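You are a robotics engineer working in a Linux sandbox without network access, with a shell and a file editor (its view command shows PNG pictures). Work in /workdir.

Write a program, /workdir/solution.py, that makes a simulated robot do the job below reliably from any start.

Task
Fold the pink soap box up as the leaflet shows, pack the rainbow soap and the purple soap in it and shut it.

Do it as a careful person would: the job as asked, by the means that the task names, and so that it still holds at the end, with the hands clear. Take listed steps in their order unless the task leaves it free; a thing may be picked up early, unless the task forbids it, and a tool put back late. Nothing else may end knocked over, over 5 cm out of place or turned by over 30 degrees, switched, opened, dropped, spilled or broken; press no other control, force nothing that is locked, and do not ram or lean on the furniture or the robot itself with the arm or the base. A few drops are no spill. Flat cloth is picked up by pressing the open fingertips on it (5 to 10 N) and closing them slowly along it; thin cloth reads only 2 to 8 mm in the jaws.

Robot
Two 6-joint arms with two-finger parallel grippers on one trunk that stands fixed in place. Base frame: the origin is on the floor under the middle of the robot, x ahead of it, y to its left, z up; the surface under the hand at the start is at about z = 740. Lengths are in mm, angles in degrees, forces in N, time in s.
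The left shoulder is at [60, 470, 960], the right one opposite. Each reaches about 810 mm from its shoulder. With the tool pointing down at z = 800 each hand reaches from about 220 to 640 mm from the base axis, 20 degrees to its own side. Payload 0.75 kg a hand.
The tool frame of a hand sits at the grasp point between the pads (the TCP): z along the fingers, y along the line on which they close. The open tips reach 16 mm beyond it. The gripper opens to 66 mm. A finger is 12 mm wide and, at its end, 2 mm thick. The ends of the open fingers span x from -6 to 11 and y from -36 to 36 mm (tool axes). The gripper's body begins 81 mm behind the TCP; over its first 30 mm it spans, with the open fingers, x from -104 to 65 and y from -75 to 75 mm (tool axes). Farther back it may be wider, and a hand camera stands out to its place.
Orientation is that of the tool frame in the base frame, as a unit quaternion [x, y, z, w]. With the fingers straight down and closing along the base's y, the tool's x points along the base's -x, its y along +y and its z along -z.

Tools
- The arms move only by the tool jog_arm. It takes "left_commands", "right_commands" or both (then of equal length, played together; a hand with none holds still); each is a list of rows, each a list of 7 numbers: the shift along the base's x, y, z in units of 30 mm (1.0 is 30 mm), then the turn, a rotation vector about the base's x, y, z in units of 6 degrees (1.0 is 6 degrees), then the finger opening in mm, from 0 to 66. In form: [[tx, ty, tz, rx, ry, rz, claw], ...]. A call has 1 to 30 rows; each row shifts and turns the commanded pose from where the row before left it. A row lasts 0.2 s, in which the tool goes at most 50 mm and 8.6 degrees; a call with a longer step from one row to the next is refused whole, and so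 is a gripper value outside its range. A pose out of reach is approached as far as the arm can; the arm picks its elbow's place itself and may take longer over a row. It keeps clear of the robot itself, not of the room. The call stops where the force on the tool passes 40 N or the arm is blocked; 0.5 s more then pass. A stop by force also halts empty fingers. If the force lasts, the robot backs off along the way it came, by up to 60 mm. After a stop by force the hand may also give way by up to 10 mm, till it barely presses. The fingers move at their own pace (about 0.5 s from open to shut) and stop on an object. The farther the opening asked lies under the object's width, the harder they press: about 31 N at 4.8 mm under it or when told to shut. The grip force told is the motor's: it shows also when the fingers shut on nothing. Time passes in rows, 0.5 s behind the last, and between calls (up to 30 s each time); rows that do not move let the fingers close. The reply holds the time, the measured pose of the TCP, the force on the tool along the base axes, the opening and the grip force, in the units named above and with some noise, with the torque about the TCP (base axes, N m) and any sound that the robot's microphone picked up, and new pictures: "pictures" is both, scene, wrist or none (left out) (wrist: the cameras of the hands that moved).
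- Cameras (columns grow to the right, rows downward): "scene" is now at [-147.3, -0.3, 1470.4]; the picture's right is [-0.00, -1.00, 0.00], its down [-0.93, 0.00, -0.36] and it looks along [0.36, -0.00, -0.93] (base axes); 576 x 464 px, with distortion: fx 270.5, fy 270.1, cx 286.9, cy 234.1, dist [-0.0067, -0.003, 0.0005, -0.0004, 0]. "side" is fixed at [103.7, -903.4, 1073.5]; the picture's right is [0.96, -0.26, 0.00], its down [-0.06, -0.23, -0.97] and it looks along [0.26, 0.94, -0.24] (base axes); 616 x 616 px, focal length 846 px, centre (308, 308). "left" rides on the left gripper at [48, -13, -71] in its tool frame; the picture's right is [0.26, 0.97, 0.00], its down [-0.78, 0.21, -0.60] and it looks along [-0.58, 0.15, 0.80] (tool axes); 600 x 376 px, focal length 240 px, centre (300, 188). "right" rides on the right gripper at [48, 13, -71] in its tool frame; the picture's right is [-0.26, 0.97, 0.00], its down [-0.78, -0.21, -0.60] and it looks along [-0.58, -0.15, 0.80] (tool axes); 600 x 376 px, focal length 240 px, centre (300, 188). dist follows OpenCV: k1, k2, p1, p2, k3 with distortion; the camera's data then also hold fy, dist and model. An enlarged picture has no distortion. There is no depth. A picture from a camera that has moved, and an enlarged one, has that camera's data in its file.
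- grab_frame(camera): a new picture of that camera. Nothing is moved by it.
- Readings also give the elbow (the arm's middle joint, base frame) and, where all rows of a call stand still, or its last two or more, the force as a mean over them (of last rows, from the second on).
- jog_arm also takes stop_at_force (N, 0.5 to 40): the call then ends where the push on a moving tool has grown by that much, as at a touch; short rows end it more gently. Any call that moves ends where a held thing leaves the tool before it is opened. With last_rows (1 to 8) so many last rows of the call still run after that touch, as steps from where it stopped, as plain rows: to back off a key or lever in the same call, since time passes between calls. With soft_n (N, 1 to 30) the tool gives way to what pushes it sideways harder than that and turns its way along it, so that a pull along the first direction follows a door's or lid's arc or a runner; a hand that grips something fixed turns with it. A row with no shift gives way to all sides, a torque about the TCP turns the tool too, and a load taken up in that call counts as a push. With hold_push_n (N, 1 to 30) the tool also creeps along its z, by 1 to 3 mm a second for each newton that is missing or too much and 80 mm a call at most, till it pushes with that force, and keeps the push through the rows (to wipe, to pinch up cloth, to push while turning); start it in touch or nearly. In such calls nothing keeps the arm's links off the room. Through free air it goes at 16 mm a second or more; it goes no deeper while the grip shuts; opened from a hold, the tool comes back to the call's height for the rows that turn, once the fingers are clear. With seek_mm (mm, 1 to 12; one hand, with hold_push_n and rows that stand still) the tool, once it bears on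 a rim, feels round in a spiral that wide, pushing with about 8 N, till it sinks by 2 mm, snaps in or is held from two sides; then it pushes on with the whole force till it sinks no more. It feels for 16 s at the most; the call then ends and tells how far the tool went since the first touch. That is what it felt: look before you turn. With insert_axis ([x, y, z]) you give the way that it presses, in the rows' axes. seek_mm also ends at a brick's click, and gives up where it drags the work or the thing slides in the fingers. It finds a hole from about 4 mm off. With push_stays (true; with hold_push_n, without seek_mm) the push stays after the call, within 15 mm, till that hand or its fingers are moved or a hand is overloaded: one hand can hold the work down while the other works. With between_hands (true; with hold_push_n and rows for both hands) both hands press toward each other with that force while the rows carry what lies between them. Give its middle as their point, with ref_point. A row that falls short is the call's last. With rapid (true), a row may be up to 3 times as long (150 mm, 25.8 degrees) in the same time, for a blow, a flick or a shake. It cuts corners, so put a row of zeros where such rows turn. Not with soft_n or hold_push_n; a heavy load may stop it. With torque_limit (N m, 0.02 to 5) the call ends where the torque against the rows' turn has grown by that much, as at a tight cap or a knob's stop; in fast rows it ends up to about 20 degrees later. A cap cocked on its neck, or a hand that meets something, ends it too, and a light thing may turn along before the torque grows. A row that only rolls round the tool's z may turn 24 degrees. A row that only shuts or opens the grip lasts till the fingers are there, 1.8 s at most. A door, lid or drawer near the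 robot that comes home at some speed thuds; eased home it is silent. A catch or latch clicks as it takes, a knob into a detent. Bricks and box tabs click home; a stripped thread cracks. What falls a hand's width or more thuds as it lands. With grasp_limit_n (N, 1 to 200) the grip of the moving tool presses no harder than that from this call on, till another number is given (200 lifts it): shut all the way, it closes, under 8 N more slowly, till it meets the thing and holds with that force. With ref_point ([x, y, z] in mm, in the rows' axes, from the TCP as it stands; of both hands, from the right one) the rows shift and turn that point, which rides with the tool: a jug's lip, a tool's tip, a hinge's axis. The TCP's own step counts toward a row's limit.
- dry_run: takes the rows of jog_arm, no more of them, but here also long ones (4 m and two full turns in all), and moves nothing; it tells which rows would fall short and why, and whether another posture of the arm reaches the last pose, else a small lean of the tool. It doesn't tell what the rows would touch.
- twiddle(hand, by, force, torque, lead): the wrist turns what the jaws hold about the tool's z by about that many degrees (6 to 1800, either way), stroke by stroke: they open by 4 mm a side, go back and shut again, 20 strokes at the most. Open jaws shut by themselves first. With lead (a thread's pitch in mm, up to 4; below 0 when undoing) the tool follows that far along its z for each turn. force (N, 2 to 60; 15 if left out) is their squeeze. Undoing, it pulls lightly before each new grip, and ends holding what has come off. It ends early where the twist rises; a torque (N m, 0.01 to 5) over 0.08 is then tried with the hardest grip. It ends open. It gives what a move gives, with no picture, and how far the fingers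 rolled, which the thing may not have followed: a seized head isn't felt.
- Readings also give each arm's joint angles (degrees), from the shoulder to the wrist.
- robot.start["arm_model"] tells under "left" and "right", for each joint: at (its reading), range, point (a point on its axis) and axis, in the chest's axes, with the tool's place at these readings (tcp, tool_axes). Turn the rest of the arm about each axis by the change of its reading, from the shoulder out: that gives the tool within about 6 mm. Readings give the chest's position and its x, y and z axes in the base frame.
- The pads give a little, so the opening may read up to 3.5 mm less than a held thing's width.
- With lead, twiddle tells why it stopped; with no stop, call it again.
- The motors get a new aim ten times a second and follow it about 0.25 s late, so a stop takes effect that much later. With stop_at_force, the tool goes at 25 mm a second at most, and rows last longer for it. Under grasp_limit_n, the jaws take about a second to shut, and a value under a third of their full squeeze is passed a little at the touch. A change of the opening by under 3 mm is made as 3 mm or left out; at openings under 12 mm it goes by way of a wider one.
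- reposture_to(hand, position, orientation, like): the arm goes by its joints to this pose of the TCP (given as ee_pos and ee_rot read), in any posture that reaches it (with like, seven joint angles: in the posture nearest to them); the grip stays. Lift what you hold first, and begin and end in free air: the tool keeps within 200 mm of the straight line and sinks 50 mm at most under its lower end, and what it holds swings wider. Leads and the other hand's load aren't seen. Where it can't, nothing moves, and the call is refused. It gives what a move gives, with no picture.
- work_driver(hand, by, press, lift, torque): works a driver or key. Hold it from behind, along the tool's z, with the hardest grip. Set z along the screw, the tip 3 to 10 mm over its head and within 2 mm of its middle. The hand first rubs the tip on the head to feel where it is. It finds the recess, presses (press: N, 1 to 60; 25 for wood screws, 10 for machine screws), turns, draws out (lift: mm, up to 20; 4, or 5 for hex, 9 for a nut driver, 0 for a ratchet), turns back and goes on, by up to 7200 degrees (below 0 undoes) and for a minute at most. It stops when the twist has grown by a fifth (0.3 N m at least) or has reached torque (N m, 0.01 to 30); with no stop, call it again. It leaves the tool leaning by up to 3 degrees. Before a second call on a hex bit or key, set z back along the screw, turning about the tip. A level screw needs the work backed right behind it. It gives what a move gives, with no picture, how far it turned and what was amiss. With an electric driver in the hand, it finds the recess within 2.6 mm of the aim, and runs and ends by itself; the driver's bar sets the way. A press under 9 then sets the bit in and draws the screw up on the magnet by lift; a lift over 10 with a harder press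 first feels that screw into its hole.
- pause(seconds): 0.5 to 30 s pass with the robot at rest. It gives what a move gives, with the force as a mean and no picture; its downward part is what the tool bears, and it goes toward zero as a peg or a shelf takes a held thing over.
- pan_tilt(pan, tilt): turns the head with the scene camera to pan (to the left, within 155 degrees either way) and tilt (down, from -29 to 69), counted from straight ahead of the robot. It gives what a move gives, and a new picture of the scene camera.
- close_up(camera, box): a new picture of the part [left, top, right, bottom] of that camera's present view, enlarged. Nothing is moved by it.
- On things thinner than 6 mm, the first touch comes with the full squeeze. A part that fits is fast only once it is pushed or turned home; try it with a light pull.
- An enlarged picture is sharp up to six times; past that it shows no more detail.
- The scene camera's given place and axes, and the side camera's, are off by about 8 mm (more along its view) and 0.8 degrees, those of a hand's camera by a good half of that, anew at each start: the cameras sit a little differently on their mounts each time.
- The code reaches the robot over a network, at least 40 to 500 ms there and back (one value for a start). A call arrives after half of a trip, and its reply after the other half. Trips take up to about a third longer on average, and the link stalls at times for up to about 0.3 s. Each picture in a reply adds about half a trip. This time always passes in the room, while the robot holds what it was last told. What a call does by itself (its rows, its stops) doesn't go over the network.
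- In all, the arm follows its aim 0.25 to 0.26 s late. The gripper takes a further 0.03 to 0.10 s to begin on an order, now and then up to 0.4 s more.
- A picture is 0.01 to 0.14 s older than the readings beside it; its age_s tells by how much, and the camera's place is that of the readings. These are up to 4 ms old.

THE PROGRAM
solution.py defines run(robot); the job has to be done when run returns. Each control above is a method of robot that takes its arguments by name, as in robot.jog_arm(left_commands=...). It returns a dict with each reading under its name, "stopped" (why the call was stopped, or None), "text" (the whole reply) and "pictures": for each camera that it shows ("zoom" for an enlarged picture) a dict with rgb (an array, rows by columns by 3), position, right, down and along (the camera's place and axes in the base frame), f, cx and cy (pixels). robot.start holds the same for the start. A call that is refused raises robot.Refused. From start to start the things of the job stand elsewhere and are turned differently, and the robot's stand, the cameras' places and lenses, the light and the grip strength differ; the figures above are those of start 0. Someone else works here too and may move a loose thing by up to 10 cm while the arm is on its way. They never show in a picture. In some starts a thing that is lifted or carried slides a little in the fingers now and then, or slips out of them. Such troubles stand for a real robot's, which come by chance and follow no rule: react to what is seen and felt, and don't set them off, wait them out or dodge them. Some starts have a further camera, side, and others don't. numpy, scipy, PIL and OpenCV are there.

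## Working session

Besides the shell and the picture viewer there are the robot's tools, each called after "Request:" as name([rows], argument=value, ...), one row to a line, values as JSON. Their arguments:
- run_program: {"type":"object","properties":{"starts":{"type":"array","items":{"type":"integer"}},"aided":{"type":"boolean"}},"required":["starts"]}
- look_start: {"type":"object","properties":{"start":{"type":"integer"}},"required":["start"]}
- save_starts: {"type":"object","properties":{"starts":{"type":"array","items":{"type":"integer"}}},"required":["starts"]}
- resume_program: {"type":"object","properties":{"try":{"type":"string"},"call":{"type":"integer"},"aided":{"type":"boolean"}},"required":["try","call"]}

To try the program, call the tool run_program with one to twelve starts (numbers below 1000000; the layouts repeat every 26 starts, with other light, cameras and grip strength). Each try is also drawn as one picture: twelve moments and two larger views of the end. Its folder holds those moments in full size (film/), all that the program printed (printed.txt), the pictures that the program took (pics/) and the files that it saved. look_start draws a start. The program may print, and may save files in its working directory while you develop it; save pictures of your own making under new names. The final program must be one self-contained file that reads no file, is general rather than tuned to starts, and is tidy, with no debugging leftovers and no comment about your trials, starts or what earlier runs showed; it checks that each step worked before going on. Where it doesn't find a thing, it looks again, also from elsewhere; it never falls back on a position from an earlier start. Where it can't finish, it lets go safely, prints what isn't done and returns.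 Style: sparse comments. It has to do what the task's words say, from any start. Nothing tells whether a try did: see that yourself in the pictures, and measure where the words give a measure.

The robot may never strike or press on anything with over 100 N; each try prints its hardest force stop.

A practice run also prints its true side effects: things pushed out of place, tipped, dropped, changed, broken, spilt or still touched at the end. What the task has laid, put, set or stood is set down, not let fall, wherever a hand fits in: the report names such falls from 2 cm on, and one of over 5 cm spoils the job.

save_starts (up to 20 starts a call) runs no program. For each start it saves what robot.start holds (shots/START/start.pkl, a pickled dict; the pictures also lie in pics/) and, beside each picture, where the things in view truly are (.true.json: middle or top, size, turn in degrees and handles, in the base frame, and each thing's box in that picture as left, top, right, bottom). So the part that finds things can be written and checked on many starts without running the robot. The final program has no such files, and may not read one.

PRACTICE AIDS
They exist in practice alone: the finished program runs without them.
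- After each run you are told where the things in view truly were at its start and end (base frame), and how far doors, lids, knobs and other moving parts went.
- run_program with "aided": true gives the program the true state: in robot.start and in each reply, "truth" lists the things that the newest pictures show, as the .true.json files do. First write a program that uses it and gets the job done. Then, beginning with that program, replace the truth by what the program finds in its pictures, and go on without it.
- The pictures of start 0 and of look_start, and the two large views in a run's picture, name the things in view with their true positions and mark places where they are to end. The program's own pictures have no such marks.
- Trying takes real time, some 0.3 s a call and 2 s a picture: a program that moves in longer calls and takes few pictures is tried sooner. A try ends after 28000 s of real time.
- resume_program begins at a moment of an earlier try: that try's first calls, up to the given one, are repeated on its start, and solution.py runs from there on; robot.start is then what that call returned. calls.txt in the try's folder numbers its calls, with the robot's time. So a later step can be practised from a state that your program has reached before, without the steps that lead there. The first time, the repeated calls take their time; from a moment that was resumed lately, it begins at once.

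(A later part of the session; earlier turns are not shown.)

Request:
run_program(starts=[208,210,212,214,217,219,221,223,226,228,230,233])

```text
start 208: the program ran to its end; ended at 1159 s after 508 calls; force stops 0; side effects: none; picture: runs/099_start208/film.png
truly, at the start (base frame, mm): pink soap box middle [259.0, 41.0, 741.0], turned -102.0 degrees; rainbow soap middle [352.0, -259.0, 758.0], turned -169.0 degrees; pink soap box inside top [260.0, 41.0, 743.0], turned -102.0 degrees; purple soap middle [363.0, -354.0, 758.0], turned -176.0 degrees; pink soap box back wall middle [327.0, 26.0, 741.0], turned to -0.0 degrees (shut 90.0, open 0.0); pink soap box right back ear middle [303.0, -75.0, 741.0], turned to 0.0 degrees (shut 90.0, open 0.0); pink soap box right side middle [236.0, -61.0, 741.0], turned to 0.0 degrees (shut 90.0, open 0.0); pink soap box lid middle [390.0, 12.0, 741.0], turned to -0.0 degrees (shut 90.0, open 0.0); pink soap box right lid wing middle [371.0, -81.0, 741.0], turned to 0.0 degrees (shut 90.0, open 0.0); pink soap box front wall middle [190.0, 56.0, 741.0], turned to -0.0 degrees (shut 90.0, open 0.0); pink soap box right front ear middle [167.0, -45.0, 741.0], turned to 0.0 degrees (shut 90.0, open 0.0); pink soap box wall top middle [170.0, 61.0, 741.0], turned to -0.0 degrees (shut 90.0, open 0.0); pink soap box left back ear middle [348.0, 128.0, 741.0], turned to 0.0 degrees (shut 90.0, open 0.0); pink soap box left side middle [281.0, 144.0, 741.0], turned to 0.0 degrees (shut 90.0, open 0.0); pink soap box lid flap middle [448.0, -1.0, 741.0], turned to 0.0 degrees (shut 90.0, open 0.0); pink soap box inner wall middle [149.0, 66.0, 741.0], turned to -0.0 degrees (shut 90.0, open 0.0)
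truly, at the end (base frame, mm): pink soap box middle [378.0, 45.0, 741.0], turned -7.0 degrees; rainbow soap middle [341.0, 58.0, 755.0], turned 84.0 degrees; pink soap box inside top [378.0, 47.0, 743.0], turned -7.0 degrees; purple soap middle [410.0, 47.0, 755.0], turned 83.0 degrees; soap board middle [357.0, -307.0, 743.0], turned -173.0 degrees; pink soap box back wall middle [385.0, 98.0, 760.0], turned to 86.3 degrees (shut 90.0, open 0.0); pink soap box left back ear middle [319.0, 102.0, 759.0], turned to 89.2 degrees (shut 90.0, open 0.0); pink soap box right back ear middle [449.0, 85.0, 759.0], turned to 89.2 degrees (shut 90.0, open 0.0)
truly, parts that move: pink soap box back wall turns from 90 (shut) to 0 (open) degrees: -0 at the start, -0.2 to 90.7 on the way, 86.3 at the end; pink soap box right back ear turns from 90 (shut) to 0 (open) degrees: 0 at the start, -9.9 to 142.6 on the way, 89.2 at the end; pink soap box right side turns from 90 (shut) to 0 (open) degrees: 0 at the start, 0 to 138.9 on the way, 90 at the end; pink soap box lid turns from 90 (shut) to 0 (open) degrees: -0 at the start, -0.2 to 97.2 on the way, 97.2 at the end; pink soap box right lid wing turns from 90 (shut) to 0 (open) degrees: 0 at the start, -0.1 to 172 on the way, 94.7 at the end; pink soap box front wall turns from 90 (shut) to 0 (open) degrees: -0 at the start, -0 to 92.9 on the way, 89.1 at the end; pink soap box right front ear turns from 90 (shut) to 0 (open) degrees: 0 at the start, -10 to 142.5 on the way, 89.4 at the end; pink soap box wall top turns from 90 (shut) to 0 (open) degrees: -0 at the start, -0 to 116.7 on the way, 85.6 at the end

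start 210: the program ran to its end; ended at 1126 s after 504 calls; force stops 0; side effects: none; picture: runs/099_start210/film.png
truly, at the start (base frame, mm): pink soap box middle [366.0, 105.0, 741.0], turned -121.0 degrees; rainbow soap middle [416.0, -230.0, 758.0], turned 79.0 degrees; pink soap box inside top [368.0, 105.0, 743.0], turned -121.0 degrees; purple soap middle [323.0, -206.0, 758.0], turned 72.0 degrees; pink soap box front wall middle [307.0, 141.0, 741.0], turned to -0.0 degrees (shut 90.0, open 0.0); pink soap box wall top middle [288.0, 152.0, 741.0], turned to -0.0 degrees (shut 90.0, open 0.0); pink soap box inner wall middle [270.0, 163.0, 741.0], turned to -0.0 degrees (shut 90.0, open 0.0); pink soap box left front ear middle [360.0, 231.0, 741.0], turned to 0.0 degrees (shut 90.0, open 0.0); pink soap box left side middle [420.0, 195.0, 741.0], turned to 0.0 degrees (shut 90.0, open 0.0); pink soap box right front ear middle [252.0, 52.0, 741.0], turned to 0.0 degrees (shut 90.0, open 0.0); pink soap box back wall middle [426.0, 70.0, 741.0], turned to -0.0 degrees (shut 90.0, open 0.0); pink soap box right side middle [312.0, 16.0, 741.0], turned to 0.0 degrees (shut 90.0, open 0.0); pink soap box left back ear middle [479.0, 159.0, 741.0], turned to 0.0 degrees (shut 90.0, open 0.0); pink soap box right back ear middle [372.0, -19.0, 741.0], turned to 0.0 degrees (shut 90.0, open 0.0); pink soap box lid middle [482.0, 36.0, 741.0], turned to -0.0 degrees (shut 90.0, open 0.0); pink soap box left lid wing middle [532.0, 116.0, 741.0], turned to 0.0 degrees (shut 90.0, open 0.0)
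truly, at the end (base frame, mm): pink soap box middle [361.0, 62.0, 741.0], turned -5.0 degrees; rainbow soap middle [322.0, 66.0, 755.0], turned 86.0 degrees; pink soap box inside top [361.0, 64.0, 743.0], turned -5.0 degrees; purple soap middle [392.0, 68.0, 755.0], turned 85.0 degrees; soap board middle [370.0, -218.0, 743.0], turned 75.0 degrees; pink soap box back wall middle [365.0, 115.0, 760.0], turned to 86.3 degrees (shut 90.0, open 0.0); pink soap box left back ear middle [300.0, 116.0, 759.0], turned to 89.2 degrees (shut 90.0, open 0.0); pink soap box right back ear middle [431.0, 105.0, 759.0], turned to 89.2 degrees (shut 90.0, open 0.0); pink soap box lid middle [362.0, 70.0, 775.0], turned to 97.2 degrees (shut 90.0, open 0.0); soap box leaflet middle [689.0, 172.0, 873.0], turned -85.0 degrees
truly, parts that move: pink soap box front wall turns from 90 (shut) to 0 (open) degrees: -0 at the start, -0.1 to 90.8 on the way, 89.2 at the end; pink soap box wall top turns from 90 (shut) to 0 (open) degrees: -0 at the start, -0 to 105.6 on the way, 81.2 at the end; pink soap box inner wall turns from 90 (shut) to 0 (open) degrees: -0 at the start, -0 to 107.8 on the way, 97.6 at the end; pink soap box left front ear turns from 90 (shut) to 0 (open) degrees: 0 at the start, -13.7 to 144.9 on the way, 89.4 at the end; pink soap box left side turns from 90 (shut) to 0 (open) degrees: 0 at the start, -0.1 to 140.7 on the way, 89.9 at the end; pink soap box right front ear turns from 90 (shut) to 0 (open) degrees: 0 at the start, -3.4 to 144.2 on the way, 89.4 at the end; pink soap box back wall turns from 90 (shut) to 0 (open) degrees: -0 at the start, -0.1 to 90.8 on the way, 86.3 at the end; pink soap box right side turns from 90 (shut) to 0 (open) degrees: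 0 at the start, 0 to 135.9 on the way, 90 at the end

start 212: the program ran to its end; ended at 1229 s after 507 calls; force stops 0; side effects: none; picture: runs/099_start212/film.png
truly, at the start (base frame, mm): pink soap box middle [392.0, 175.0, 741.0], turned -11.0 degrees; rainbow soap middle [343.0, -151.0, 758.0], turned -168.0 degrees; pink soap box inside top [392.0, 176.0, 743.0], turned -11.0 degrees; purple soap middle [356.0, -246.0, 758.0], turned -175.0 degrees; pink soap box front wall middle [379.0, 106.0, 741.0], turned to -0.0 degrees (shut 90.0, open 0.0); pink soap box wall top middle [375.0, 85.0, 741.0], turned to -0.0 degrees (shut 90.0, open 0.0); pink soap box back wall middle [405.0, 243.0, 741.0], turned to -0.0 degrees (shut 90.0, open 0.0); pink soap box inner wall middle [371.0, 64.0, 741.0], turned to -0.0 degrees (shut 90.0, open 0.0); soap board middle [349.0, -198.0, 743.0], turned -172.0 degrees; pink soap box left side middle [289.0, 194.0, 741.0], turned to 0.0 degrees (shut 90.0, open 0.0); pink soap box right side middle [495.0, 155.0, 741.0], turned to 0.0 degrees (shut 90.0, open 0.0); pink soap box left front ear middle [277.0, 125.0, 741.0], turned to 0.0 degrees (shut 90.0, open 0.0); pink soap box right front ear middle [482.0, 86.0, 741.0], turned to 0.0 degrees (shut 90.0, open 0.0); pink soap box left back ear middle [302.0, 261.0, 741.0], turned to 0.0 degrees (shut 90.0, open 0.0); pink soap box right back ear middle [507.0, 223.0, 741.0], turned to 0.0 degrees (shut 90.0, open 0.0); pink soap box lid middle [417.0, 307.0, 741.0], turned to -0.0 degrees (shut 90.0, open 0.0)
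truly, at the end (base frame, mm): pink soap box middle [383.0, 49.0, 741.0], turned -2.0 degrees; rainbow soap middle [348.0, 52.0, 755.0], turned 85.0 degrees; pink soap box inside top [383.0, 50.0, 743.0], turned -2.0 degrees; purple soap middle [416.0, 48.0, 755.0], turned 88.0 degrees; soap board middle [350.0, -198.0, 743.0], turned -172.0 degrees; soap box leaflet middle [707.0, 258.0, 873.0], turned -106.0 degrees; pink soap box back wall middle [385.0, 101.0, 760.0], turned to 86.4 degrees (shut 90.0, open 0.0); pink soap box left back ear middle [319.0, 99.0, 759.0], turned to 89.7 degrees (shut 90.0, open 0.0); pink soap box right back ear middle [451.0, 95.0, 759.0], turned to 89.7 degrees (shut 90.0, open 0.0)
truly, parts that move: pink soap box front wall turns from 90 (shut) to 0 (open) degrees: -0 at the start, -0.2 to 92.6 on the way, 89.1 at the end; pink soap box wall top turns from 90 (shut) to 0 (open) degrees: -0 at the start, -0 to 113.9 on the way, 85.1 at the end; pink soap box back wall turns from 90 (shut) to 0 (open) degrees: -0 at the start, -0.2 to 90.8 on the way, 86.4 at the end; pink soap box inner wall turns from 90 (shut) to 0 (open) degrees: -0 at the start, -0 to 107.5 on the way, 93.8 at the end; pink soap box left side turns from 90 (shut) to 0 (open) degrees: 0 at the start, -0.1 to 139.3 on the way, 90 at the end; pink soap box right side turns from 90 (shut) to 0 (open) degrees: 0 at the start, 0 to 134.2 on the way, 90 at the end; pink soap box left front ear turns from 90 (shut) to 0 (open) degrees: 0 at the start, -10.8 to 144.3 on the way, 89.4 at the end; pink soap box right front ear turns from 90 (shut) to 0 (open) degrees: 0 at the start, -0.3 to 142.8 on the way, 89.4 at the end

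start 214: the program ran to its end; ended at 1165 s after 498 calls; force stops 0; side effects: none; picture: runs/099_start214/film.png
truly, at the start (base frame, mm): pink soap box middle [327.0, 244.0, 741.0], turned 8.0 degrees; rainbow soap middle [495.0, -44.0, 758.0], turned 83.0 degrees; pink soap box inside top [327.0, 245.0, 743.0], turned 8.0 degrees; purple soap middle [401.0, -26.0, 758.0], turned 76.0 degrees; pink soap box front wall middle [336.0, 175.0, 741.0], turned to -0.0 degrees (shut 90.0, open 0.0); pink soap box right side middle [431.0, 258.0, 741.0], turned to 0.0 degrees (shut 90.0, open 0.0); pink soap box back wall middle [317.0, 313.0, 741.0], turned to -0.0 degrees (shut 90.0, open 0.0); pink soap box wall top middle [339.0, 153.0, 741.0], turned to -0.0 degrees (shut 90.0, open 0.0); pink soap box right front ear middle [440.0, 188.0, 741.0], turned to 0.0 degrees (shut 90.0, open 0.0); pink soap box inner wall middle [342.0, 133.0, 741.0], turned to -0.0 degrees (shut 90.0, open 0.0); pink soap box right back ear middle [421.0, 326.0, 741.0], turned to 0.0 degrees (shut 90.0, open 0.0); pink soap box left side middle [223.0, 229.0, 741.0], turned to 0.0 degrees (shut 90.0, open 0.0); soap board middle [448.0, -35.0, 743.0], turned 79.0 degrees; pink soap box left front ear middle [233.0, 160.0, 741.0], turned to 0.0 degrees (shut 90.0, open 0.0); pink soap box lid middle [309.0, 377.0, 741.0], turned to -0.0 degrees (shut 90.0, open 0.0); pink soap box left back ear middle [214.0, 298.0, 741.0], turned to 0.0 degrees (shut 90.0, open 0.0)
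truly, at the end (base frame, mm): pink soap box middle [327.0, 125.0, 741.0], turned -9.0 degrees; rainbow soap middle [291.0, 131.0, 755.0], turned 81.0 degrees; pink soap box inside top [327.0, 127.0, 743.0], turned -9.0 degrees; purple soap middle [360.0, 129.0, 755.0], turned 82.0 degrees; pink soap box back wall middle [335.0, 177.0, 760.0], turned to 86.3 degrees (shut 90.0, open 0.0); pink soap box right back ear middle [399.0, 163.0, 759.0], turned to 89.2 degrees (shut 90.0, open 0.0); pink soap box left back ear middle [269.0, 183.0, 759.0], turned to 89.2 degrees (shut 90.0, open 0.0); pink soap box lid middle [328.0, 132.0, 775.0], turned to 97.1 degrees (shut 90.0, open 0.0); pink soap box right lid wing middle [408.0, 119.0, 762.0], turned to 94.6 degrees (shut 90.0, open 0.0); pink soap box left lid wing middle [248.0, 143.0, 762.0], turned to 95.3 degrees (shut 90.0, open 0.0); pink soap box right side middle [412.0, 112.0, 760.0], turned to 90.0 degrees (shut 90.0, open 0.0); pink soap box left side middle [241.0, 138.0, 760.0], turned to 90.0 degrees (shut 90.0, open 0.0); pink soap box wall top middle [319.0, 77.0, 778.0], turned to 82.9 degrees (shut 90.0, open 0.0); pink soap box lid flap middle [320.0, 86.0, 758.0], turned to 82.0 degrees (shut 90.0, open 0.0); pink soap box inner wall middle [320.0, 81.0, 761.0], turned to 95.9 degrees (shut 90.0, open 0.0)
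truly, parts that move: pink soap box front wall turns from 90 (shut) to 0 (open) degrees: -0 at the start, -0.1 to 91.1 on the way, 89.2 at the end; pink soap box right side turns from 90 (shut) to 0 (open) degrees: 0 at the start, 0 to 134.6 on the way, 90 at the end; pink soap box back wall turns from 90 (shut) to 0 (open) degrees: -0 at the start, -5.7 to 90.8 on the way, 86.3 at the end; pink soap box wall top turns from 90 (shut) to 0 (open) degrees: -0 at the start, -0 to 117.5 on the way, 82.9 at the end; pink soap box right front ear turns from 90 (shut) to 0 (open) degrees: 0 at the start, -0.9 to 142.8 on the way, 89.4 at the end; pink soap box inner wall turns from 90 (shut) to 0 (open) degrees: -0 at the start, -0 to 106.1 on the way, 95.9 at the end; pink soap box right back ear turns from 90 (shut) to 0 (open) degrees: 0 at the start, -0.8 to 143.3 on the way, 89.2 at the end; pink soap box left side turns from 90 (shut) to 0 (open) degrees: 0 at the start, 0 to 138.6 on the way, 90 at the end

start 217: the program ran to its end; ended at 1223 s after 491 calls; force stops 0; side effects: none; picture: runs/099_start217/film.png
truly, at the start (base frame, mm): pink soap box middle [322.0, 53.0, 741.0], turned -87.0 degrees; rainbow soap middle [406.0, -261.0, 758.0], turned -165.0 degrees; pink soap box inside top [323.0, 53.0, 743.0], turned -87.0 degrees; purple soap middle [424.0, -355.0, 758.0], turned -172.0 degrees; soap board middle [415.0, -308.0, 743.0], turned -169.0 degrees; pink soap box right side middle [326.0, -52.0, 741.0], turned to 0.0 degrees (shut 90.0, open 0.0); pink soap box right back ear middle [395.0, -48.0, 741.0], turned to 0.0 degrees (shut 90.0, open 0.0); pink soap box back wall middle [391.0, 56.0, 741.0], turned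 to -0.0 degrees (shut 90.0, open 0.0); pink soap box front wall middle [252.0, 50.0, 741.0], turned to -0.0 degrees (shut 90.0, open 0.0); pink soap box right front ear middle [256.0, -54.0, 741.0], turned to 0.0 degrees (shut 90.0, open 0.0); pink soap box right lid wing middle [462.0, -36.0, 741.0], turned to 0.0 degrees (shut 90.0, open 0.0); pink soap box lid middle [456.0, 59.0, 741.0], turned to -0.0 degrees (shut 90.0, open 0.0); pink soap box wall top middle [231.0, 49.0, 741.0], turned to -0.0 degrees (shut 90.0, open 0.0); pink soap box inner wall middle [210.0, 48.0, 741.0], turned to -0.0 degrees (shut 90.0, open 0.0); pink soap box left side middle [317.0, 158.0, 741.0], turned to 0.0 degrees (shut 90.0, open 0.0); pink soap box left back ear middle [386.0, 160.0, 741.0], turned to 0.0 degrees (shut 90.0, open 0.0)
truly, at the end (base frame, mm): pink soap box middle [383.0, 30.0, 741.0], turned 1.0 degrees; rainbow soap middle [345.0, 34.0, 755.0], turned 91.0 degrees; pink soap box inside top [383.0, 32.0, 743.0], turned 1.0 degrees; purple soap middle [414.0, 33.0, 755.0], turned 90.0 degrees; soap board middle [415.0, -308.0, 743.0], turned -169.0 degrees; pink soap box back wall middle [383.0, 83.0, 760.0], turned to 86.3 degrees (shut 90.0, open 0.0); pink soap box left back ear middle [317.0, 78.0, 759.0], turned to 89.2 degrees (shut 90.0, open 0.0)
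truly, parts that move: pink soap box right side turns from 90 (shut) to 0 (open) degrees: 0 at the start, 0 to 140.4 on the way, 90 at the end; pink soap box right back ear turns from 90 (shut) to 0 (open) degrees: 0 at the start, -13.1 to 144.4 on the way, 89.2 at the end; pink soap box back wall turns from 90 (shut) to 0 (open) degrees: -0 at the start, -0.1 to 91.1 on the way, 86.3 at the end; pink soap box front wall turns from 90 (shut) to 0 (open) degrees: -0 at the start, -0.1 to 91.3 on the way, 89.2 at the end; pink soap box right front ear turns from 90 (shut) to 0 (open) degrees: 0 at the start, -13.1 to 145 on the way, 89.4 at the end; pink soap box right lid wing turns from 90 (shut) to 0 (open) degrees: 0 at the start, 0 to 165.6 on the way, 92.1 at the end; pink soap box lid turns from 90 (shut) to 0 (open) degrees: -0 at the start, -0.2 to 97.2 on the way, 97.2 at the end; pink soap box wall top turns from 90 (shut) to 0 (open) degrees: -0 at the start, -0 to 108.4 on the way, 81.3 at the end

start 219: the program ran to its end; ended at 1152 s after 518 calls; force stops 0; side effects: none; picture: runs/099_start219/film.png
truly, at the start (base frame, mm): pink soap box middle [341.0, 54.0, 741.0], turned -117.0 degrees; rainbow soap middle [404.0, -203.0, 758.0], turned 73.0 degrees; pink soap box inside top [342.0, 53.0, 743.0], turned -117.0 degrees; purple soap middle [315.0, -169.0, 758.0], turned 66.0 degrees; soap board middle [360.0, -186.0, 743.0], turned 69.0 degrees; pink soap box front wall middle [279.0, 85.0, 741.0], turned to -0.0 degrees (shut 90.0, open 0.0); pink soap box right lid wing middle [420.0, -92.0, 741.0], turned to 0.0 degrees (shut 90.0, open 0.0); pink soap box left side middle [388.0, 147.0, 741.0], turned to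 0.0 degrees (shut 90.0, open 0.0); pink soap box wall top middle [259.0, 95.0, 741.0], turned to -0.0 degrees (shut 90.0, open 0.0); pink soap box left front ear middle [325.0, 179.0, 741.0], turned to 0.0 degrees (shut 90.0, open 0.0); pink soap box right back ear middle [355.0, -70.0, 741.0], turned to 0.0 degrees (shut 90.0, open 0.0); pink soap box inner wall middle [241.0, 105.0, 741.0], turned to -0.0 degrees (shut 90.0, open 0.0); pink soap box back wall middle [403.0, 23.0, 741.0], turned to -0.0 degrees (shut 90.0, open 0.0); pink soap box left back ear middle [449.0, 116.0, 741.0], turned to 0.0 degrees (shut 90.0, open 0.0); pink soap box right side middle [294.0, -39.0, 741.0], turned to 0.0 degrees (shut 90.0, open 0.0); pink soap box right front ear middle [231.0, -7.0, 741.0], turned to 0.0 degrees (shut 90.0, open 0.0)
truly, at the end (base frame, mm): pink soap box middle [372.0, 22.0, 741.0], turned -3.0 degrees; rainbow soap middle [338.0, 27.0, 755.0], turned 88.0 degrees; pink soap box inside top [372.0, 24.0, 743.0], turned -3.0 degrees; purple soap middle [411.0, 24.0, 755.0], turned 88.0 degrees; soap board middle [360.0, -186.0, 743.0], turned 69.0 degrees; pink soap box back wall middle [375.0, 75.0, 760.0], turned to 86.3 degrees (shut 90.0, open 0.0)
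truly, parts that move: pink soap box front wall turns from 90 (shut) to 0 (open) degrees: -0 at the start, -0.1 to 91.8 on the way, 89.2 at the end; pink soap box right lid wing turns from 90 (shut) to 0 (open) degrees: 0 at the start, -0.1 to 172 on the way, 95.3 at the end; pink soap box left side turns from 90 (shut) to 0 (open) degrees: 0 at the start, -0.2 to 142.8 on the way, 89.9 at the end; pink soap box wall top turns from 90 (shut) to 0 (open) degrees: -0 at the start, -0.3 to 108.7 on the way, 81.1 at the end; pink soap box left front ear turns from 90 (shut) to 0 (open) degrees: 0 at the start, -19.2 to 141.1 on the way, 89.4 at the end; pink soap box right back ear turns from 90 (shut) to 0 (open) degrees: 0 at the start, -12.8 to 142.5 on the way, 89.2 at the end; pink soap box inner wall turns from 90 (shut) to 0 (open) degrees: -0 at the start, -1.3 to 109.1 on the way, 97.6 at the end; pink soap box back wall turns from 90 (shut) to 0 (open) degrees: -0 at the start, -0.2 to 91 on the way, 86.3 at the end

start 221: the program ran to its end; ended at 1135 s after 505 calls; force stops 0; side effects: none; picture: runs/099_start221/film.png
truly, at the start (base frame, mm): pink soap box middle [331.0, 227.0, 741.0], turned -123.0 degrees; rainbow soap middle [367.0, -188.0, 758.0], turned 36.0 degrees; pink soap box inside top [332.0, 226.0, 743.0], turned -123.0 degrees; purple soap middle [316.0, -106.0, 758.0], turned 29.0 degrees; pink soap box back wall middle [389.0, 188.0, 741.0], turned to -0.0 degrees (shut 90.0, open 0.0); soap board middle [342.0, -147.0, 743.0], turned 32.0 degrees; pink soap box front wall middle [272.0, 265.0, 741.0], turned to -0.0 degrees (shut 90.0, open 0.0); pink soap box left side middle [388.0, 314.0, 741.0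], turned to 0.0 degrees (shut 90.0, open 0.0); pink soap box left back ear middle [446.0, 276.0, 741.0], turned to 0.0 degrees (shut 90.0, open 0.0); pink soap box lid middle [443.0, 153.0, 741.0], turned to -0.0 degrees (shut 90.0, open 0.0); pink soap box right side middle [273.0, 139.0, 741.0], turned to 0.0 degrees (shut 90.0, open 0.0); pink soap box wall top middle [254.0, 277.0, 741.0], turned to -0.0 degrees (shut 90.0, open 0.0); pink soap box right lid wing middle [393.0, 73.0, 741.0], turned to 0.0 degrees (shut 90.0, open 0.0); pink soap box right back ear middle [331.0, 102.0, 741.0], turned to 0.0 degrees (shut 90.0, open 0.0); pink soap box left front ear middle [329.0, 353.0, 741.0], turned to 0.0 degrees (shut 90.0, open 0.0); pink soap box inner wall middle [237.0, 288.0, 741.0], turned to -0.0 degrees (shut 90.0, open 0.0)
truly, at the end (base frame, mm): pink soap box middle [355.0, 58.0, 741.0], turned -7.0 degrees; rainbow soap middle [321.0, 62.0, 755.0], turned -97.0 degrees; pink soap box inside top [355.0, 59.0, 743.0], turned -7.0 degrees; purple soap middle [388.0, 49.0, 755.0], turned -98.0 degrees; soap board middle [342.0, -146.0, 743.0], turned 32.0 degrees; pink soap box back wall middle [361.0, 110.0, 760.0], turned to 86.3 degrees (shut 90.0, open 0.0); pink soap box left back ear middle [295.0, 114.0, 759.0], turned to 89.8 degrees (shut 90.0, open 0.0); pink soap box right back ear middle [426.0, 98.0, 759.0], turned to 89.8 degrees (shut 90.0, open 0.0); pink soap box lid middle [356.0, 65.0, 775.0], turned to 96.9 degrees (shut 90.0, open 0.0)
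truly, parts that move: pink soap box back wall turns from 90 (shut) to 0 (open) degrees: -0 at the start, -0.1 to 90.7 on the way, 86.3 at the end; pink soap box front wall turns from 90 (shut) to 0 (open) degrees: -0 at the start, -0.1 to 89.9 on the way, 89.2 at the end; pink soap box left side turns from 90 (shut) to 0 (open) degrees: 0 at the start, 0 to 138.8 on the way, 89.8 at the end; pink soap box left back ear turns from 90 (shut) to 0 (open) degrees: 0 at the start, -9.7 to 143.5 on the way, 89.8 at the end; pink soap box lid turns from 90 (shut) to 0 (open) degrees: -0 at the start, -0.2 to 96.9 on the way, 96.9 at the end; pink soap box right side turns from 90 (shut) to 0 (open) degrees: 0 at the start, 0 to 137.7 on the way, 89.8 at the end; pink soap box wall top turns from 90 (shut) to 0 (open) degrees: -0 at the start, -0 to 112.2 on the way, 84.3 at the end; pink soap box right lid wing turns from 90 (shut) to 0 (open) degrees: 0 at the start, -0.1 to 172 on the way, 95.8 at the end

start 223: the program ran to its end; ended at 1087 s after 485 calls; force stops 0; side effects: none; picture: runs/099_start223/film.png
truly, at the start (base frame, mm): pink soap box middle [350.0, 93.0, 741.0], turned -9.0 degrees; rainbow soap middle [416.0, -259.0, 758.0], turned 45.0 degrees; pink soap box inside top [350.0, 95.0, 743.0], turned -9.0 degrees; purple soap middle [353.0, -187.0, 758.0], turned 38.0 degrees; soap board middle [385.0, -223.0, 743.0], turned 41.0 degrees; pink soap box inner wall middle [332.0, -18.0, 741.0], turned to -0.0 degrees (shut 90.0, open 0.0); pink soap box wall top middle [335.0, 3.0, 741.0], turned to -0.0 degrees (shut 90.0, open 0.0); pink soap box right front ear middle [441.0, 7.0, 741.0], turned to 0.0 degrees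 (shut 90.0, open 0.0); pink soap box left side middle [246.0, 110.0, 741.0], turned to 0.0 degrees (shut 90.0, open 0.0); pink soap box front wall middle [338.0, 24.0, 741.0], turned to -0.0 degrees (shut 90.0, open 0.0); pink soap box left front ear middle [235.0, 41.0, 741.0], turned to 0.0 degrees (shut 90.0, open 0.0); pink soap box left back ear middle [258.0, 178.0, 741.0], turned to 0.0 degrees (shut 90.0, open 0.0); pink soap box back wall middle [361.0, 162.0, 741.0], turned to -0.0 degrees (shut 90.0, open 0.0); pink soap box left lid wing middle [278.0, 243.0, 741.0], turned to 0.0 degrees (shut 90.0, open 0.0); pink soap box lid middle [371.0, 226.0, 741.0], turned to -0.0 degrees (shut 90.0, open 0.0); pink soap box right side middle [453.0, 76.0, 741.0], turned to 0.0 degrees (shut 90.0, open 0.0)
truly, at the end (base frame, mm): pink soap box middle [376.0, 45.0, 741.0], turned -7.0 degrees; rainbow soap middle [340.0, 51.0, 755.0], turned -97.0 degrees; pink soap box inside top [376.0, 46.0, 743.0], turned -7.0 degrees; purple soap middle [408.0, 44.0, 755.0], turned -97.0 degrees; soap board middle [385.0, -223.0, 743.0], turned 41.0 degrees; pink soap box back wall middle [383.0, 97.0, 760.0], turned to 86.3 degrees (shut 90.0, open 0.0); pink soap box left back ear middle [317.0, 101.0, 759.0], turned to 90.0 degrees (shut 90.0, open 0.0); pink soap box right back ear middle [447.0, 84.0, 759.0], turned to 90.0 degrees (shut 90.0, open 0.0)
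truly, parts that move: pink soap box inner wall turns from 90 (shut) to 0 (open) degrees: -0 at the start, -0 to 109.9 on the way, 95.7 at the end; pink soap box wall top turns from 90 (shut) to 0 (open) degrees: -0 at the start, -0 to 105.7 on the way, 84.9 at the end; pink soap box right front ear turns from 90 (shut) to 0 (open) degrees: 0 at the start, 0 to 145 on the way, 89.4 at the end; pink soap box left side turns from 90 (shut) to 0 (open) degrees: 0 at the start, -0.1 to 140.6 on the way, 89.8 at the end; pink soap box front wall turns from 90 (shut) to 0 (open) degrees: -0 at the start, -0.1 to 90.7 on the way, 89.3 at the end; pink soap box left front ear turns from 90 (shut) to 0 (open) degrees: 0 at the start, -13.6 to 144.5 on the way, 89.4 at the end; pink soap box left back ear turns from 90 (shut) to 0 (open) degrees: 0 at the start, -13.6 to 142.7 on the way, 90 at the end; pink soap box back wall turns from 90 (shut) to 0 (open) degrees: -0 at the start, -0.2 to 90.7 on the way, 86.3 at the end

start 226: the program ran to its end; ended at 1112 s after 491 calls; force stops 0; side effects: none; picture: runs/099_start226/film.png
truly, at the start (base frame, mm): pink soap box middle [274.0, 105.0, 741.0], turned -79.0 degrees; rainbow soap middle [395.0, -175.0, 758.0], turned 19.0 degrees; pink soap box inside top [275.0, 105.0, 743.0], turned -79.0 degrees; purple soap middle [371.0, -82.0, 758.0], turned 12.0 degrees; pink soap box back wall middle [342.0, 118.0, 741.0], turned to -0.0 degrees (shut 90.0, open 0.0); pink soap box lid middle [405.0, 131.0, 741.0], turned to -0.0 degrees (shut 90.0, open 0.0); pink soap box right back ear middle [361.0, 16.0, 741.0], turned to 0.0 degrees (shut 90.0, open 0.0); pink soap box left back ear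 middle [321.0, 220.0, 741.0], turned to 0.0 degrees (shut 90.0, open 0.0); pink soap box right lid wing middle [426.0, 38.0, 741.0], turned to 0.0 degrees (shut 90.0, open 0.0); pink soap box right side middle [294.0, 2.0, 741.0], turned to 0.0 degrees (shut 90.0, open 0.0); pink soap box left lid wing middle [389.0, 224.0, 741.0], turned to 0.0 degrees (shut 90.0, open 0.0); pink soap box left side middle [253.0, 207.0, 741.0], turned to 0.0 degrees (shut 90.0, open 0.0); pink soap box lid flap middle [464.0, 142.0, 741.0], turned to 0.0 degrees (shut 90.0, open 0.0); pink soap box front wall middle [205.0, 91.0, 741.0], turned to -0.0 degrees (shut 90.0, open 0.0); pink soap box wall top middle [184.0, 87.0, 741.0], turned to -0.0 degrees (shut 90.0, open 0.0); pink soap box right front ear middle [225.0, -11.0, 741.0], turned to 0.0 degrees (shut 90.0, open 0.0)
truly, at the end (base frame, mm): pink soap box middle [360.0, 68.0, 741.0], turned -2.0 degrees; rainbow soap middle [323.0, 72.0, 755.0], turned -93.0 degrees; pink soap box inside top [360.0, 69.0, 743.0], turned -2.0 degrees; purple soap middle [395.0, 63.0, 755.0], turned 89.0 degrees; pink soap box back wall middle [361.0, 120.0, 760.0], turned to 86.3 degrees (shut 90.0, open 0.0); soap board middle [383.0, -129.0, 743.0], turned 15.0 degrees; pink soap box left back ear middle [296.0, 118.0, 759.0], turned to 89.2 degrees (shut 90.0, open 0.0); pink soap box right back ear middle [427.0, 114.0, 759.0], turned to 89.2 degrees (shut 90.0, open 0.0); pink soap box lid middle [360.0, 75.0, 775.0], turned to 97.2 degrees (shut 90.0, open 0.0)
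truly, parts that move: pink soap box back wall turns from 90 (shut) to 0 (open) degrees: -0 at the start, -0.1 to 90.7 on the way, 86.3 at the end; pink soap box lid turns from 90 (shut) to 0 (open) degrees: -0 at the start, -0.2 to 97.2 on the way, 97.2 at the end; pink soap box right back ear turns from 90 (shut) to 0 (open) degrees: 0 at the start, -12.8 to 144.4 on the way, 89.2 at the end; pink soap box left back ear turns from 90 (shut) to 0 (open) degrees: 0 at the start, -15.6 to 141.7 on the way, 89.2 at the end; pink soap box right lid wing turns from 90 (shut) to 0 (open) degrees: 0 at the start, 0 to 172 on the way, 94.2 at the end; pink soap box right side turns from 90 (shut) to 0 (open) degrees: 0 at the start, 0 to 140.2 on the way, 90 at the end; pink soap box left lid wing turns from 90 (shut) to 0 (open) degrees: 0 at the start, -0.3 to 172 on the way, 95 at the end; pink soap box left side turns from 90 (shut) to 0 (open) degrees: 0 at the start, 0 to 141.5 on the way, 90 at the end

start 228: the program ran to its end; ended at 1170 s after 506 calls; force stops 1, the hardest at 50 N; side effects: none; picture: runs/099_start228/film.png
truly, at the start (base frame, mm): pink soap box middle [324.0, 251.0, 741.0], turned -143.0 degrees; rainbow soap middle [321.0, -153.0, 758.0], turned -145.0 degrees; pink soap box inside top [325.0, 250.0, 743.0], turned -143.0 degrees; purple soap middle [371.0, -235.0, 758.0], turned -152.0 degrees; soap board middle [346.0, -194.0, 743.0], turned -149.0 degrees; pink soap box left side middle [407.0, 315.0, 741.0], turned to 0.0 degrees (shut 90.0, open 0.0); pink soap box back wall middle [366.0, 196.0, 741.0], turned to -0.0 degrees (shut 90.0, open 0.0); pink soap box front wall middle [282.0, 307.0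, 741.0], turned to -0.0 degrees (shut 90.0, open 0.0); pink soap box left back ear middle [449.0, 260.0, 741.0], turned to 0.0 degrees (shut 90.0, open 0.0); pink soap box left front ear middle [365.0, 370.0, 741.0], turned to 0.0 degrees (shut 90.0, open 0.0); pink soap box wall top middle [269.0, 324.0, 741.0], turned to -0.0 degrees (shut 90.0, open 0.0); pink soap box inner wall middle [256.0, 341.0, 741.0], turned to -0.0 degrees (shut 90.0, open 0.0); pink soap box lid middle [405.0, 144.0, 741.0], turned to -0.0 degrees (shut 90.0, open 0.0); pink soap box right lid wing middle [332.0, 85.0, 741.0], turned to 0.0 degrees (shut 90.0, open 0.0); pink soap box left lid wing middle [482.0, 200.0, 741.0], turned to 0.0 degrees (shut 90.0, open 0.0); pink soap box right side middle [241.0, 188.0, 741.0], turned to 0.0 degrees (shut 90.0, open 0.0)
truly, at the end (base frame, mm): pink soap box middle [381.0, 25.0, 741.0], turned 1.0 degrees; rainbow soap middle [345.0, 31.0, 755.0], turned 92.0 degrees; pink soap box inside top [381.0, 27.0, 743.0], turned 1.0 degrees; purple soap middle [412.0, 31.0, 755.0], turned 91.0 degrees; soap board middle [346.0, -194.0, 743.0], turned -149.0 degrees; pink soap box back wall middle [380.0, 78.0, 760.0], turned to 86.0 degrees (shut 90.0, open 0.0)
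truly, parts that move: pink soap box left side turns from 90 (shut) to 0 (open) degrees: 0 at the start, 0 to 140.8 on the way, 89.7 at the end; pink soap box back wall turns from 90 (shut) to 0 (open) degrees: -0 at the start, -0.2 to 90.8 on the way, 86 at the end; pink soap box front wall turns from 90 (shut) to 0 (open) degrees: -0 at the start, -0.1 to 91.9 on the way, 89.2 at the end; pink soap box left back ear turns from 90 (shut) to 0 (open) degrees: 0 at the start, -14 to 142.8 on the way, 89.1 at the end; pink soap box left front ear turns from 90 (shut) to 0 (open) degrees: 0 at the start, -14.1 to 145.1 on the way, 89.4 at the end; pink soap box wall top turns from 90 (shut) to 0 (open) degrees: -0 at the start, -0 to 114.2 on the way, 87 at the end; pink soap box inner wall turns from 90 (shut) to 0 (open) degrees: -0 at the start, -0 to 107.9 on the way, 93.7 at the end; pink soap box lid turns from 90 (shut) to 0 (open) degrees: -0 at the start, -0.2 to 96 on the way, 96 at the end

start 230: the program ran to its end; ended at 1180 s after 533 calls; force stops 0; side effects: none; picture: runs/099_start230/film.png
truly, at the start (base frame, mm): pink soap box middle [381.0, 127.0, 741.0], turned -18.0 degrees; rainbow soap middle [411.0, -116.0, 758.0], turned 116.0 degrees; pink soap box inside top [382.0, 128.0, 743.0], turned -18.0 degrees; purple soap middle [321.0, -152.0, 758.0], turned 109.0 degrees; soap board middle [366.0, -134.0, 743.0], turned 112.0 degrees; pink soap box front wall middle [360.0, 61.0, 741.0], turned to -0.0 degrees (shut 90.0, open 0.0); pink soap box left side middle [282.0, 160.0, 741.0], turned to 0.0 degrees (shut 90.0, open 0.0); pink soap box left front ear middle [260.0, 93.0, 741.0], turned to 0.0 degrees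 (shut 90.0, open 0.0); pink soap box wall top middle [353.0, 40.0, 741.0], turned to -0.0 degrees (shut 90.0, open 0.0); pink soap box inner wall middle [346.0, 20.0, 741.0], turned to -0.0 degrees (shut 90.0, open 0.0); pink soap box back wall middle [403.0, 193.0, 741.0], turned to -0.0 degrees (shut 90.0, open 0.0); pink soap box left back ear middle [304.0, 225.0, 741.0], turned to 0.0 degrees (shut 90.0, open 0.0); pink soap box right side middle [481.0, 94.0, 741.0], turned to 0.0 degrees (shut 90.0, open 0.0); pink soap box right front ear middle [458.0, 27.0, 741.0], turned to 0.0 degrees (shut 90.0, open 0.0); pink soap box lid middle [424.0, 254.0, 741.0], turned to -0.0 degrees (shut 90.0, open 0.0); pink soap box left lid wing middle [334.0, 286.0, 741.0], turned to 0.0 degrees (shut 90.0, open 0.0)
truly, at the end (base frame, mm): pink soap box middle [381.0, 46.0, 741.0], turned 0.0 degrees; rainbow soap middle [345.0, 51.0, 755.0], turned 90.0 degrees; pink soap box inside top [381.0, 48.0, 743.0], turned 0.0 degrees; purple soap middle [420.0, 50.0, 755.0], turned 90.0 degrees; soap board middle [366.0, -134.0, 743.0], turned 112.0 degrees; soap box leaflet middle [698.0, 260.0, 873.0], turned -100.0 degrees; pink soap box back wall middle [381.0, 99.0, 760.0], turned to 86.3 degrees (shut 90.0, open 0.0); pink soap box left back ear middle [315.0, 94.0, 759.0], turned to 89.9 degrees (shut 90.0, open 0.0); pink soap box right back ear middle [447.0, 94.0, 759.0], turned to 89.9 degrees (shut 90.0, open 0.0)
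truly, parts that move: pink soap box front wall turns from 90 (shut) to 0 (open) degrees: -0 at the start, -0.2 to 92 on the way, 89.2 at the end; pink soap box left side turns from 90 (shut) to 0 (open) degrees: 0 at the start, -0.1 to 139.3 on the way, 89.8 at the end; pink soap box left front ear turns from 90 (shut) to 0 (open) degrees: 0 at the start, -10.9 to 144.6 on the way, 89.4 at the end; pink soap box wall top turns from 90 (shut) to 0 (open) degrees: -0 at the start, -0.1 to 114.7 on the way, 85.2 at the end; pink soap box inner wall turns from 90 (shut) to 0 (open) degrees: -0 at the start, -0.1 to 108.7 on the way, 95 at the end; pink soap box back wall turns from 90 (shut) to 0 (open) degrees: -0 at the start, -0.2 to 91 on the way, 86.3 at the end; pink soap box left back ear turns from 90 (shut) to 0 (open) degrees: 0 at the start, -10.8 to 143.2 on the way, 89.9 at the end; pink soap box right side turns from 90 (shut) to 0 (open) degrees: 0 at the start, 0 to 134.9 on the way, 89.8 at the end

start 233: the program ran to its end; ended at 1108 s after 491 calls; force stops 1, the hardest at 40 N; side effects: none; picture: runs/099_start233/film.png
truly, at the start (base frame, mm): pink soap box middle [376.0, 97.0, 741.0], turned -7.0 degrees; rainbow soap middle [499.0, -362.0, 758.0], turned 3.0 degrees; pink soap box inside top [376.0, 98.0, 743.0], turned -7.0 degrees; purple soap middle [500.0, -266.0, 758.0], turned -4.0 degrees; pink soap box front wall middle [367.0, 27.0, 741.0], turned to -0.0 degrees (shut 90.0, open 0.0); pink soap box left side middle [272.0, 109.0, 741.0], turned to 0.0 degrees (shut 90.0, open 0.0); pink soap box wall top middle [365.0, 6.0, 741.0], turned to -0.0 degrees (shut 90.0, open 0.0); soap board middle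 [500.0, -314.0, 743.0], turned -1.0 degrees; pink soap box back wall middle [384.0, 166.0, 741.0], turned to -0.0 degrees (shut 90.0, open 0.0); pink soap box left front ear middle [264.0, 39.0, 741.0], turned to 0.0 degrees (shut 90.0, open 0.0); pink soap box inner wall middle [362.0, -15.0, 741.0], turned to -0.0 degrees (shut 90.0, open 0.0); pink soap box left back ear middle [280.0, 178.0, 741.0], turned to 0.0 degrees (shut 90.0, open 0.0); pink soap box right side middle [479.0, 84.0, 741.0], turned to 0.0 degrees (shut 90.0, open 0.0); pink soap box right front ear middle [471.0, 14.0, 741.0], turned to 0.0 degrees (shut 90.0, open 0.0); pink soap box lid middle [392.0, 230.0, 741.0], turned to -0.0 degrees (shut 90.0, open 0.0); pink soap box right back ear middle [487.0, 153.0, 741.0], turned to 0.0 degrees (shut 90.0, open 0.0)
truly, at the end (base frame, mm): pink soap box middle [380.0, 41.0, 741.0], turned -6.0 degrees; rainbow soap middle [499.0, -362.0, 758.0], turned 3.0 degrees; pink soap box inside top [380.0, 43.0, 743.0], turned -6.0 degrees; purple soap middle [500.0, -266.0, 758.0], turned -4.0 degrees; soap board middle [500.0, -314.0, 743.0], turned -1.0 degrees; pink soap box lid flap middle [401.0, 225.0, 770.0], turned to 57.8 degrees (shut 90.0, open 0.0); pink soap box left lid wing middle [315.0, 183.0, 765.0], turned to 95.7 degrees (shut 90.0, open 0.0); pink soap box lid middle [395.0, 174.0, 752.0], turned to 0.3 degrees (shut 90.0, open 0.0); pink soap box right lid wing middle [476.0, 165.0, 765.0], turned to 94.2 degrees (shut 90.0, open 0.0); pink soap box back wall middle [388.0, 110.0, 744.0], turned to 7.0 degrees (shut 90.0, open 0.0); pink soap box left back ear middle [320.0, 99.0, 760.0], turned to 83.7 degrees (shut 90.0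, open 0.0)
truly, parts that move: pink soap box front wall turns from 90 (shut) to 0 (open) degrees: -0 at the start, -0 to 90.7 on the way, 89.2 at the end; pink soap box left side turns from 90 (shut) to 0 (open) degrees: 0 at the start, -0.1 to 140.1 on the way, 88.1 at the end; pink soap box wall top turns from 90 (shut) to 0 (open) degrees: -0 at the start, -0 to 103.4 on the way, 81.8 at the end; pink soap box back wall turns from 90 (shut) to 0 (open) degrees: -0 at the start, -0.5 to 27.4 on the way, 7 at the end; pink soap box left front ear turns from 90 (shut) to 0 (open) degrees: 0 at the start, -12.5 to 142.9 on the way, 89.4 at the end; pink soap box inner wall turns from 90 (shut) to 0 (open) degrees: -0 at the start, -0 to 109.3 on the way, 96.9 at the end; pink soap box left back ear turns from 90 (shut) to 0 (open) degrees: 0 at the start, -12.5 to 142.4 on the way, 83.7 at the end; pink soap box right side turns from 90 (shut) to 0 (open) degrees: 0 at the start, 0 to 134.3 on the way, 88.1 at the end
Stopped: the right hand finds no way to [ 531. -270.  823.]. Not done: soaps and lid.
```

```bash
cd /workdir; ls runs/099_start233 runs/099_start233/film; for d in runs/099_start*; do echo $d $(cat $d/printed.txt | head -3); done; tail -60 runs/099_start233/calls.txt | cut -c1-260
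```

```text
runs/099_start233:
calls.txt
film
film.png
pics
printed.txt
solution.py

runs/099_start233/film:
00_0s.png
01_43s.png
02_115s.png
03_147s.png
04_215s.png
05_313s.png
06_442s.png
07_610s.png
08_842s.png
09_963s.png
10_1041s.png
11_1108s.png
runs/099_start208
runs/099_start210
runs/099_start212
runs/099_start214
runs/099_start217
runs/099_start219
runs/099_start221
runs/099_start223
runs/099_start226
runs/099_start228
runs/099_start230
runs/099_start233 Stopped: the right hand finds no way to [ 531. -270. 823.]. Not done: soaps and lid.
432 943.1 s jog_arm
433 943.9 s jog_arm
434 944.7 s jog_arm
435 945.4 s jog_arm
436 946.2 s jog_arm
437 947.1 s jog_arm
438 949.6 s pause
439 955.8 s jog_arm
440 957.0 s jog_arm
441 959.2 s jog_arm
442 960.9 s jog_arm
443 962.0 s jog_arm
444 963.2 s jog_arm
445 964.2 s jog_arm
446 964.9 s jog_arm
447 969.5 s pause
448 971.9 s jog_arm
449 971.9 s grab_frame
450 974.8 s jog_arm
451 977.4 s jog_arm
452 982.0 s jog_arm
453 982.1 s grab_frame
454 984.3 s jog_arm
455 985.4 s jog_arm
456 990.7 s jog_arm
457 991.7 s pan_tilt
458 991.8 s close_up
459 1005.8 s jog_arm
460 1005.9 s grab_frame
461 1008.0 s jog_arm
462 1011.4 s jog_arm
463 1016.6 s jog_arm
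464 1017.7 s pan_tilt
465 1017.8 s close_up
466 1031.2 s jog_arm
467 1031.2 s grab_frame
468 1033.3 s jog_arm
469 1034.5 s jog_arm
470 1039.9 s jog_arm
471 1041.0 s pan_tilt
472 1041.1 s close_up
473 1054.0 s jog_arm
474 1054.1 s grab_frame
475 1056.2 s jog_arm
476 1057.3 s jog_arm
477 1062.7 s jog_arm
478 1063.8 s pan_tilt
479 1063.9 s close_up
480 1076.5 s jog_arm
481 1076.5 s grab_frame
482 1078.4 s jog_arm
483 1079.6 s jog_arm
484 1085.0 s jog_arm
485 1086.1 s pan_tilt
486 1086.2 s close_up
487 1099.2 s jog_arm
488 1099.3 s grab_frame
489 1101.5 s jog_arm
490 1102.8 s jog_arm
491 1108.2 s jog_arm
```

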